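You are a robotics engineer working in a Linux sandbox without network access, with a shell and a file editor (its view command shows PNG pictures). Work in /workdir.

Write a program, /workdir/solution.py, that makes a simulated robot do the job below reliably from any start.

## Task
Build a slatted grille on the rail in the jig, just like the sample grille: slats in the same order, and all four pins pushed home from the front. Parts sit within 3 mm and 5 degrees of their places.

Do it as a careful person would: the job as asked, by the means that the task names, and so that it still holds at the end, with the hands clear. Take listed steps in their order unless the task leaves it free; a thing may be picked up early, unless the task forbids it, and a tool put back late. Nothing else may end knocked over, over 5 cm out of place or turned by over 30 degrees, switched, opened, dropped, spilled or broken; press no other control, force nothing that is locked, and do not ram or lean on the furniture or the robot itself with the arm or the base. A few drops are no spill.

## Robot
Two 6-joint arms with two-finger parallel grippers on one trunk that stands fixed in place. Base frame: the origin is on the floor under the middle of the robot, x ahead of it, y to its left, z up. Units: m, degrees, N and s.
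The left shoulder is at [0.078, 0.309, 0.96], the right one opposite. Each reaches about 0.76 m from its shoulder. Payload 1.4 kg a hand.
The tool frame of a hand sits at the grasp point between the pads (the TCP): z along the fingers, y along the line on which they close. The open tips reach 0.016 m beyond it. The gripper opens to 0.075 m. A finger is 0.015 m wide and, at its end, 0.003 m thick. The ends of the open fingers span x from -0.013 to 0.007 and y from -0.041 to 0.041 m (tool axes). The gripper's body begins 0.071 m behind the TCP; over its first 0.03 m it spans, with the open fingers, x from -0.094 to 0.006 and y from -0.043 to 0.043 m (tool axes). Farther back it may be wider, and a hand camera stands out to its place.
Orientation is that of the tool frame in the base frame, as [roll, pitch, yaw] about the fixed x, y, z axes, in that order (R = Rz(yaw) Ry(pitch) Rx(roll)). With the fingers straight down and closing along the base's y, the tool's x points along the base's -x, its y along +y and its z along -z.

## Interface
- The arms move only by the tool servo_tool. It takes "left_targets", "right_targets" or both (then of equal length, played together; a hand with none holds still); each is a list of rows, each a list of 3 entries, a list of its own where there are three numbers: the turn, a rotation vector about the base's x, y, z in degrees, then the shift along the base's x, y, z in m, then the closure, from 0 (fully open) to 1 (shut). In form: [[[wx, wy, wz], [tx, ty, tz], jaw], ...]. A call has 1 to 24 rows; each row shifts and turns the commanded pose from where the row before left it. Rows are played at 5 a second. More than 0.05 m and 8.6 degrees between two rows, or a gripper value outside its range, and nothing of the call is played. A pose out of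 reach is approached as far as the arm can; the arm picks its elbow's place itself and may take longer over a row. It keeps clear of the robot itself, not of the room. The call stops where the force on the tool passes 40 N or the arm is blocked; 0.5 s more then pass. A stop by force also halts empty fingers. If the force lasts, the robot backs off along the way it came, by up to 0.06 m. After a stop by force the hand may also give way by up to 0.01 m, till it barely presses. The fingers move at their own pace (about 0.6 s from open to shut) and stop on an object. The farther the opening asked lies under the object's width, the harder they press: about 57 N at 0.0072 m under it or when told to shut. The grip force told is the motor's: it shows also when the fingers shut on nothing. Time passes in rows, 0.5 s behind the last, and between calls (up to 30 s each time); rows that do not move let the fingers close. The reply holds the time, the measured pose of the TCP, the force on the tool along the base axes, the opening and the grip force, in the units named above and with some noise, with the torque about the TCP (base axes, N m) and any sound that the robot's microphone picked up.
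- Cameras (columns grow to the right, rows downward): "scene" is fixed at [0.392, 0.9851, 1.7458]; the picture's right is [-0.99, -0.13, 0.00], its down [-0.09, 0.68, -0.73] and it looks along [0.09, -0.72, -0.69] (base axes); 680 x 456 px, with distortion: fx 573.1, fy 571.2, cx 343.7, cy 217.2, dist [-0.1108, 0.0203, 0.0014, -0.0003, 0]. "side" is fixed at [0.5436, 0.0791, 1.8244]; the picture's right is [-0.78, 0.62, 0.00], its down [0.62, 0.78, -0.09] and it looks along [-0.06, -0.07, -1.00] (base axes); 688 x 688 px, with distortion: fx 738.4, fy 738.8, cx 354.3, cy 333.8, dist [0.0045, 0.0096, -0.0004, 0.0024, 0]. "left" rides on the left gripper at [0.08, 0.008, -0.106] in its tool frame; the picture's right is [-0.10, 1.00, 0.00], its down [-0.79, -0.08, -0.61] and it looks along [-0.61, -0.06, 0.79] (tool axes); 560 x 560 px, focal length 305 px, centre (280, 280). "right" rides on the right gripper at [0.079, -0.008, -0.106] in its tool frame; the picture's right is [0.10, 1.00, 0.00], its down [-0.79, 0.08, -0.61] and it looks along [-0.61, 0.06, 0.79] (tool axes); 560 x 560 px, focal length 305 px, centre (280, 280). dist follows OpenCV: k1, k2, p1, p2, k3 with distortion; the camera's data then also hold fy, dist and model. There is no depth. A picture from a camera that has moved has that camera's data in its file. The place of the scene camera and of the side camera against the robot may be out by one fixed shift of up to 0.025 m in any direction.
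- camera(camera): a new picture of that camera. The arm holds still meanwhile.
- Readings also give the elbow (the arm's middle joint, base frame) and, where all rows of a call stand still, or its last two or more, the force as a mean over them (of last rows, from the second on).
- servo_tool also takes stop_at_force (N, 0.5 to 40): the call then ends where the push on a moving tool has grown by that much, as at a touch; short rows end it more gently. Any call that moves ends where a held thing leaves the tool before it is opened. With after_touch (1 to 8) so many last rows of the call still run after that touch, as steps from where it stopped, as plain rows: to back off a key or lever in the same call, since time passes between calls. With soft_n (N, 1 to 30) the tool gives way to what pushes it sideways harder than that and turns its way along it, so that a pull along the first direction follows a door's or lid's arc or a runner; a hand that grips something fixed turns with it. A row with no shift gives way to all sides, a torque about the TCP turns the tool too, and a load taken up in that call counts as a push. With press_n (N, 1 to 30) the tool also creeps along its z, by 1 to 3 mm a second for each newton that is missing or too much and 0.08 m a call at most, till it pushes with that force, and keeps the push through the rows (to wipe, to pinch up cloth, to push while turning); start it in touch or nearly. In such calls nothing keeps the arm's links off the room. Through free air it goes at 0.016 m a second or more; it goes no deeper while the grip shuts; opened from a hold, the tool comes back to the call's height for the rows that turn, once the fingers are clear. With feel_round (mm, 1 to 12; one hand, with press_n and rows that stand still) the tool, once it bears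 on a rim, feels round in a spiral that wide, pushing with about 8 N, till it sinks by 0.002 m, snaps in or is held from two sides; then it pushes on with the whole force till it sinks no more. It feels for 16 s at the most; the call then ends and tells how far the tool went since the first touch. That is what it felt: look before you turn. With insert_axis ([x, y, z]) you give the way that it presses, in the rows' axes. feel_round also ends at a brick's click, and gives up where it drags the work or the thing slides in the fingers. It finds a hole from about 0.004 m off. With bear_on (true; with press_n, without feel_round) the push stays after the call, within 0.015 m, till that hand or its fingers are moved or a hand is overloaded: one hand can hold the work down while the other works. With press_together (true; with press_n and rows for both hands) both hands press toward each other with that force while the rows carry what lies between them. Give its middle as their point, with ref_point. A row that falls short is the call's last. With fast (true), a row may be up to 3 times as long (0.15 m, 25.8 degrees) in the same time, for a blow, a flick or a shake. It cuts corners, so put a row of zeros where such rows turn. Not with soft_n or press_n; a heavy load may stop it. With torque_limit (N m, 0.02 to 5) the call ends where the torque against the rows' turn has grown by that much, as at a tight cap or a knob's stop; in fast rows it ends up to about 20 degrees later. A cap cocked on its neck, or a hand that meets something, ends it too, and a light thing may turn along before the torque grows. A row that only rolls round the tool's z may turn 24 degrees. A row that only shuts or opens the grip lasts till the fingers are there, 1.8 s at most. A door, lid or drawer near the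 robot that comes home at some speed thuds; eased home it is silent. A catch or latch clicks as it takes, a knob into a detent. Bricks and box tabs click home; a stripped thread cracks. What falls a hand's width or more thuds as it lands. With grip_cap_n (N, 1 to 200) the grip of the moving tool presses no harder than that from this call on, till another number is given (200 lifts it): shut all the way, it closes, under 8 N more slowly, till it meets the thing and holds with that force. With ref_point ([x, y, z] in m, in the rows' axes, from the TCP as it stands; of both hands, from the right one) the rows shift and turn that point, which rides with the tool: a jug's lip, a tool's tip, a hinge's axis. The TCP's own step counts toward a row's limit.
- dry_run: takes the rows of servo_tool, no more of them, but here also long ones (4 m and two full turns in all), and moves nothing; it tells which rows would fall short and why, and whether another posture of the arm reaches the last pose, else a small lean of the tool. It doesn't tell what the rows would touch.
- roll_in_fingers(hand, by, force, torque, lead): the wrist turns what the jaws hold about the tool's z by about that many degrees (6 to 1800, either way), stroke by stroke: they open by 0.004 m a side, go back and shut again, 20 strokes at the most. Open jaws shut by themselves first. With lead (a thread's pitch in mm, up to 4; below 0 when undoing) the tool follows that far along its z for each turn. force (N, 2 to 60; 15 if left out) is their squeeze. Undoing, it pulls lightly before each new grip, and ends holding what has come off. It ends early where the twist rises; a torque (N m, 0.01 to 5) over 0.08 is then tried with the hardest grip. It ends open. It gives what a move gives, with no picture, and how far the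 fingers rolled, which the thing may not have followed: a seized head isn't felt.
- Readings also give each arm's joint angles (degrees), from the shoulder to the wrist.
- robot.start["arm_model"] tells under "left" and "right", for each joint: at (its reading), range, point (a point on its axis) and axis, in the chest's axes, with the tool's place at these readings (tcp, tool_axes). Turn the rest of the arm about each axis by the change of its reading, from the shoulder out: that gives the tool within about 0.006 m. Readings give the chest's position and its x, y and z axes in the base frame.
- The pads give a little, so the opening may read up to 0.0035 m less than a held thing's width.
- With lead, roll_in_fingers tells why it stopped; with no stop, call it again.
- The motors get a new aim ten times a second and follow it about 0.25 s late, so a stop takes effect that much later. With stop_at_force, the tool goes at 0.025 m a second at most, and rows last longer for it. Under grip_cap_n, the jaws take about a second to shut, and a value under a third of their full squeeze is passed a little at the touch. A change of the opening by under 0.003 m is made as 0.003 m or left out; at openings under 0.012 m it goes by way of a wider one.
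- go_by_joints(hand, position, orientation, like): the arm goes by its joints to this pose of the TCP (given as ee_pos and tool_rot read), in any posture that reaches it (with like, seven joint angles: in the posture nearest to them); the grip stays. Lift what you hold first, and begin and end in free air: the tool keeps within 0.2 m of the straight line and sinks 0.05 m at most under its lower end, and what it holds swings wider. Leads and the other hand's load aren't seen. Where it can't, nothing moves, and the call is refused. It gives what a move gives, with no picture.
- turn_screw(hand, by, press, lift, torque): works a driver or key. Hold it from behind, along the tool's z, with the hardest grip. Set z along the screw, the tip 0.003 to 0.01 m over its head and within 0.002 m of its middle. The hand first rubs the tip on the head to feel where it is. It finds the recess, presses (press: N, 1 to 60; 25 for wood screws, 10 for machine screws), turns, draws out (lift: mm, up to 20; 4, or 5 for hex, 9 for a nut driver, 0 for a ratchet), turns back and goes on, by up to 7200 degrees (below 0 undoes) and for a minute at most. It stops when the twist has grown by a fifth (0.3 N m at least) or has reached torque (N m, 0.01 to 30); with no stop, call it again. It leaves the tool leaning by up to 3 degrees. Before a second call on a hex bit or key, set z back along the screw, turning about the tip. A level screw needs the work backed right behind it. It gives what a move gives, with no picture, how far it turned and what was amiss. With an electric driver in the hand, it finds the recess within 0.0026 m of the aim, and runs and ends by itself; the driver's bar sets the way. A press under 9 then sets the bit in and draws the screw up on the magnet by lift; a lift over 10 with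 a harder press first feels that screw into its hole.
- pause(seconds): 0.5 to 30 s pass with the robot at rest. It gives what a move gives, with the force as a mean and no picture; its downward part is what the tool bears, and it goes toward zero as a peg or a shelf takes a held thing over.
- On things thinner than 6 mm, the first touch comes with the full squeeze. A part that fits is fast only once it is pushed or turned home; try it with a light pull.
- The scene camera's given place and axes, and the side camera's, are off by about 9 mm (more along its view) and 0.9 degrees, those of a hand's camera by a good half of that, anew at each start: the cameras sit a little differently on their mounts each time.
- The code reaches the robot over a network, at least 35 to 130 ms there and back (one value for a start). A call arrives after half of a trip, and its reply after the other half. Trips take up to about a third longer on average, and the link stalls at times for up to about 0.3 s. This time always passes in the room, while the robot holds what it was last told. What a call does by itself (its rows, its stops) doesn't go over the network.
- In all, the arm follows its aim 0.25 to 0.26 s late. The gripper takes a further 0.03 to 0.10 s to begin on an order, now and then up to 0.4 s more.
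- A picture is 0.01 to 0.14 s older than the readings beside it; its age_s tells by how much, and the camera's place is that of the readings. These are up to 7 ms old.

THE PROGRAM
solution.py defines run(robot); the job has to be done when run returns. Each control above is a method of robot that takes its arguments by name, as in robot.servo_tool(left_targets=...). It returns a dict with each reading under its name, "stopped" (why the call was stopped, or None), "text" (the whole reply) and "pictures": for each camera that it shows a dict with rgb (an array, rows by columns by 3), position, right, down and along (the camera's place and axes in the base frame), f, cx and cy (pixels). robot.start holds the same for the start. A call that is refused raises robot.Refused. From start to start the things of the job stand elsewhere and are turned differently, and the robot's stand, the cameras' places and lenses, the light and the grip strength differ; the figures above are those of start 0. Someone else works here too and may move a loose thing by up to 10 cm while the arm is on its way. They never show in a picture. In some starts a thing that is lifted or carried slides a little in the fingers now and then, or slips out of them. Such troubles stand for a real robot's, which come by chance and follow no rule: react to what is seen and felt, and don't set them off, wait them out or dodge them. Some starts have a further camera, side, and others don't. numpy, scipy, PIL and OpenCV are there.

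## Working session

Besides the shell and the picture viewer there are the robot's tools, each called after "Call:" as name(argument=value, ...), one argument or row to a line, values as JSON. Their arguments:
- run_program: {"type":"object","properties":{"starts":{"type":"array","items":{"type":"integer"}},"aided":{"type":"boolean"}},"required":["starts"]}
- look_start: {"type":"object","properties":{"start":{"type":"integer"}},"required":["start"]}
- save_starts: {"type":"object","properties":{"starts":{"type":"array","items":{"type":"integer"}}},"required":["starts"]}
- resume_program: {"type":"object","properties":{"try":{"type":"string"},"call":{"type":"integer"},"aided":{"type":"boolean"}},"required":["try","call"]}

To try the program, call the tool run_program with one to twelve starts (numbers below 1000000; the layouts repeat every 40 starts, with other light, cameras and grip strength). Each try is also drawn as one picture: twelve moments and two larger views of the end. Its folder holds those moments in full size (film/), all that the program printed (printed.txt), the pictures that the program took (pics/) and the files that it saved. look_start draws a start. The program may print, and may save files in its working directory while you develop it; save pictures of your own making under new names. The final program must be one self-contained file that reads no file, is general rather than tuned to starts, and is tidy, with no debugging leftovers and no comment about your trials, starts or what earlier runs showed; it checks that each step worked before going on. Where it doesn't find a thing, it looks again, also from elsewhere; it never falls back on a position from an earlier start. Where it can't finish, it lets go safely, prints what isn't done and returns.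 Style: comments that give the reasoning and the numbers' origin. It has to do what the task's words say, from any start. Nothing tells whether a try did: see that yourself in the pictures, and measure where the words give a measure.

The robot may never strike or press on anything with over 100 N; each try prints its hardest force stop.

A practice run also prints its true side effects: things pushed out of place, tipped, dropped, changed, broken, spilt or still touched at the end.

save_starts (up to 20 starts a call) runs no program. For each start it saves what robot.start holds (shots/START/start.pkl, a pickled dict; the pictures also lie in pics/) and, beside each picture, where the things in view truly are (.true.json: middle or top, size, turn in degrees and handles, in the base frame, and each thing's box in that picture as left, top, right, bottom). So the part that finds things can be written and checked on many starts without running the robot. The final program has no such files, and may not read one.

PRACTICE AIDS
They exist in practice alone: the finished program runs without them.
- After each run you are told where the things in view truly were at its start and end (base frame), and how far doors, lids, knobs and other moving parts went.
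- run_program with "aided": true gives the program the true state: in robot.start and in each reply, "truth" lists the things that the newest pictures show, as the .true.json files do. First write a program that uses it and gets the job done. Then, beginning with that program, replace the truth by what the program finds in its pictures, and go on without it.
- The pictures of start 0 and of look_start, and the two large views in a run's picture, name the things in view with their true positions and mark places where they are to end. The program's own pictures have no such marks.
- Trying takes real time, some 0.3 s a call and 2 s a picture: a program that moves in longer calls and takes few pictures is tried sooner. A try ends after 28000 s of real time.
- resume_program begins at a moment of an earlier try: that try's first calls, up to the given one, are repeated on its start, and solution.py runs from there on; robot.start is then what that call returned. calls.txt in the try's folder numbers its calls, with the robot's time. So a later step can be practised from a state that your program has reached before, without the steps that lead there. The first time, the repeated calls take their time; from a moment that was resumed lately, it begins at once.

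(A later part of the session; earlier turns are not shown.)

```bash
cd /workdir && ./lg 026 170 | tr -d ','
```

```text
[400] PUSH left 1.4 [ 0.99 -0.01 -0.14] [-37. -94. 127. -25.  38. -40.]
[407]   SHARE 0.1 [0.7 0.7 1.9] [([0.601 -0.141 0.749] 90) ([0.339 0.073 0.745] 78) ([0.486 0.109 0.809] 95)]
[408]   SHARE 0.2 [2.2 2.2 3.5] [([0.601 -0.141 0.749] 90) ([0.339 0.073 0.745] 78) ([0.486 0.109 0.809] 95)]
[409]   SHARE 0 [1.3 0.2 2.4] [([0.601 -0.141 0.749] 90) ([0.339 0.073 0.745] 78) ([0.486 0.109 0.809] 95)]
[410]   SHARE 0.4 [4.1 3.6 7.8] [([0.601 -0.141 0.749] 90) ([0.339 0.073 0.745] 78) ([0.486 0.109 0.809] 95)]
[411]   SHARE 0 [0.9 0.4 1.3] [([0.601 -0.141 0.749] 90) ([0.339 0.073 0.745] 78) ([0.486 0.109 0.809] 95)]
[412]   SHARE 0.7 [ 7.9  6.8 15. ] [([0.601 -0.141 0.749] 90) ([0.339 0.073 0.745] 78) ([0.486 0.109 0.809] 95)]
[413]   SHARE 0 [1.  0.9 2.5] [([0.601 -0.141 0.749] 90) ([0.339 0.073 0.745] 78) ([0.486 0.109 0.809] 95)]
[414]   SHARE 1 [11.6 11.1 21.9] [([0.601 -0.141 0.749] 90) ([0.339 0.073 0.745] 78) ([0.486 0.109 0.809] 95)]
[415]   SHARE 0 [0.4 0.2 1.1] [([0.601 -0.141 0.749] 90) ([0.339 0.073 0.745] 78) ([0.486 0.109 0.809] 95)]
[417]   SURPRISE [0.63 0.67]
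[417] PIN [-0.5 -0.4  3.4  0.3 -0.3 -0.7] [([0.601 -0.141 0.749] 90) ([0.339 0.073 0.745] 78) ([0.486 0.109 0.809] 95)]
[417] PUSH left 1.8 [ 0.99 -0.15 -0.06] [-53. -69. 106. -33.  46. -64.]
[426]   SHARE 0.1 [0.8 1.9 1.8] [([0.601 -0.141 0.749] 90) ([0.339 0.073 0.745] 78) ([0.486 0.109 0.809] 95)]
[427]   SHARE 0.2 [3.1 4.8 1.9] [([0.601 -0.141 0.749] 90) ([0.339 0.073 0.745] 78) ([0.486 0.109 0.809] 95)]
[428]   SHARE 0 [0.9 0.4 1.8] [([0.601 -0.141 0.749] 90) ([0.339 0.073 0.745] 78) ([0.486 0.109 0.809] 95)]
[429]   SHARE 0.4 [10.1 11.3  3.1] [([0.601 -0.141 0.749] 90) ([0.339 0.073 0.745] 78) ([0.486 0.109 0.809] 95)]
[430]   SHARE 0 [0.9 0.1 2.2] [([0.601 -0.141 0.749] 90) ([0.339 0.073 0.745] 78) ([0.486 0.109 0.809] 95)]
[431]   SHARE 0.7 [17.3 21.2  6.8] [([0.601 -0.141 0.749] 90) ([0.339 0.073 0.745] 78) ([0.486 0.109 0.809] 95)]
[432]   SHARE 0 [1.6 1.3 0.3] [([0.601 -0.141 0.749] 90) ([0.339 0.073 0.745] 78) ([0.486 0.109 0.809] 95)]
[433]   SHARE 1 [24.4 29.2 11.6] [([0.601 -0.141 0.749] 90) ([0.339 0.073 0.745] 78) ([0.486 0.109 0.809] 95)]
[434]   SHARE 0 [1.6 0.9 0.5] [([0.601 -0.141 0.749] 90) ([0.339 0.073 0.745] 78) ([0.486 0.109 0.809] 95)]
[436] PIN [-0.  -0.   0.5  0.7  0.3  0. ] [([0.601 -0.141 0.749] 90) ([0.339 0.073 0.745] 78) ([0.486 0.109 0.809] 95)]
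[436] PUSH left 2.0 [ 0.92  0.06 -0.39] [-43. -55. 120. -35.  44.  22.]
[439]   SURPRISE [0.84 0.89]
[442]   SHARE 0.1 [ 4.4 -2.8  2.2] [([0.601 -0.141 0.749] 90) ([0.339 0.073 0.745] 78) ([0.491 0.109 0.809] 90)]
[443]   SHARE 0.2 [ 6.3 -6.   5. ] [([0.601 -0.141 0.749] 90) ([0.339 0.073 0.745] 78) ([0.491 0.109 0.809] 90)]
[444]   SHARE 0 [ 1.9 -2.3 -0.2] [([0.601 -0.141 0.749] 90) ([0.339 0.073 0.745] 78) ([0.491 0.109 0.809] 90)]
[445]   SHARE 0.4 [13.7 -7.8 14.7] [([0.601 -0.141 0.749] 90) ([0.339 0.073 0.745] 78) ([0.491 0.11 0.809] 91)]
[446]   SHARE 0 [ 4.3 -6.   5.1] [([0.601 -0.141 0.749] 90) ([0.339 0.073 0.745] 78) ([0.491 0.11 0.809] 91)]
[447]   SHARE 0.7 [ 23.7 -18.5  27.9] [([0.601 -0.141 0.749] 90) ([0.339 0.073 0.745] 78) ([0.49 0.11 0.809] 91)]
[448]   SHARE 0 [ 1.2 -5.   1.6] [([0.601 -0.141 0.749] 90) ([0.339 0.073 0.745] 78) ([0.49 0.11 0.809] 93)]
[449]   SHARE 1 [ 25.6 -18.1  30.2] [([0.601 -0.141 0.749] 90) ([0.339 0.073 0.745] 78) ([0.49 0.109 0.809] 91)]
[450]   SHARE 0 [ 1.6 -5.   1.3] [([0.601 -0.141 0.749] 90) ([0.339 0.073 0.745] 78) ([0.489 0.11 0.809] 93)]
[452] PIN [-1.   0.2 -2.9 -0.7  0.5 -0.3] [([0.601 -0.141 0.749] 90) ([0.339 0.073 0.745] 78) ([0.489 0.11 0.809] 93)]
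[452] PUSH left 2.3 [ 0.94 -0.11 -0.33] [-53. -43. 104. -35.  45. -87.]
[459]   SHARE 0.1 [5.5 2.6 6.8] [([0.601 -0.141 0.749] 90) ([0.339 0.073 0.745] 78) ([0.489 0.11 0.809] 93)]
[460]   SHARE 0.2 [ 9.9  5.3 10.7] [([0.601 -0.141 0.749] 90) ([0.339 0.073 0.745] 78) ([0.489 0.11 0.809] 93)]
[461]   SHARE 0 [ 2.3 -1.4  5.8] [([0.601 -0.141 0.749] 90) ([0.339 0.073 0.745] 78) ([0.489 0.11 0.809] 93)]
[462]   SHARE 0.4 [14.4  9.8 13.6] [([0.601 -0.141 0.749] 90) ([0.339 0.073 0.745] 78) ([0.49 0.11 0.809] 92)]
[463]   SHARE 0 [ 0.4 -1.2  5.5] [([0.601 -0.141 0.749] 90) ([0.339 0.073 0.745] 78) ([0.489 0.11 0.809] 93)]
[464]   SHARE 0.7 [17.2 11.1 16.2] [([0.601 -0.141 0.749] 90) ([0.339 0.073 0.745] 78) ([0.49 0.11 0.809] 91)]
[465]   SHARE 0 [ 3.8 -1.2  7.7] [([0.601 -0.141 0.749] 90) ([0.339 0.073 0.745] 78) ([0.489 0.11 0.809] 93)]
[466]   SHARE 1 [18.9 13.3 16.2] [([0.601 -0.141 0.749] 90) ([0.339 0.073 0.745] 78) ([0.49 0.11 0.809] 91)]
[467]   SHARE 0 [ 4.5 -1.1  7.9] [([0.601 -0.141 0.749] 90) ([0.339 0.073 0.745] 78) ([0.489 0.11 0.809] 93)]
[469] PIN [-0.4  0.4  0.3  0.8 -0.9  1. ] [([0.601 -0.141 0.749] 90) ([0.339 0.073 0.745] 78) ([0.489 0.11 0.809] 93)]
[473] [([0.601 -0.141 0.749] 90) ([0.339 0.073 0.745] 78) ([0.489 0.11 0.809] 93)]
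[475] [([0.601 -0.141 0.749] 90) ([0.339 0.073 0.745] 78) ([0.489 0.11 0.809] 93)]
[475] real 689 cpu 15
```

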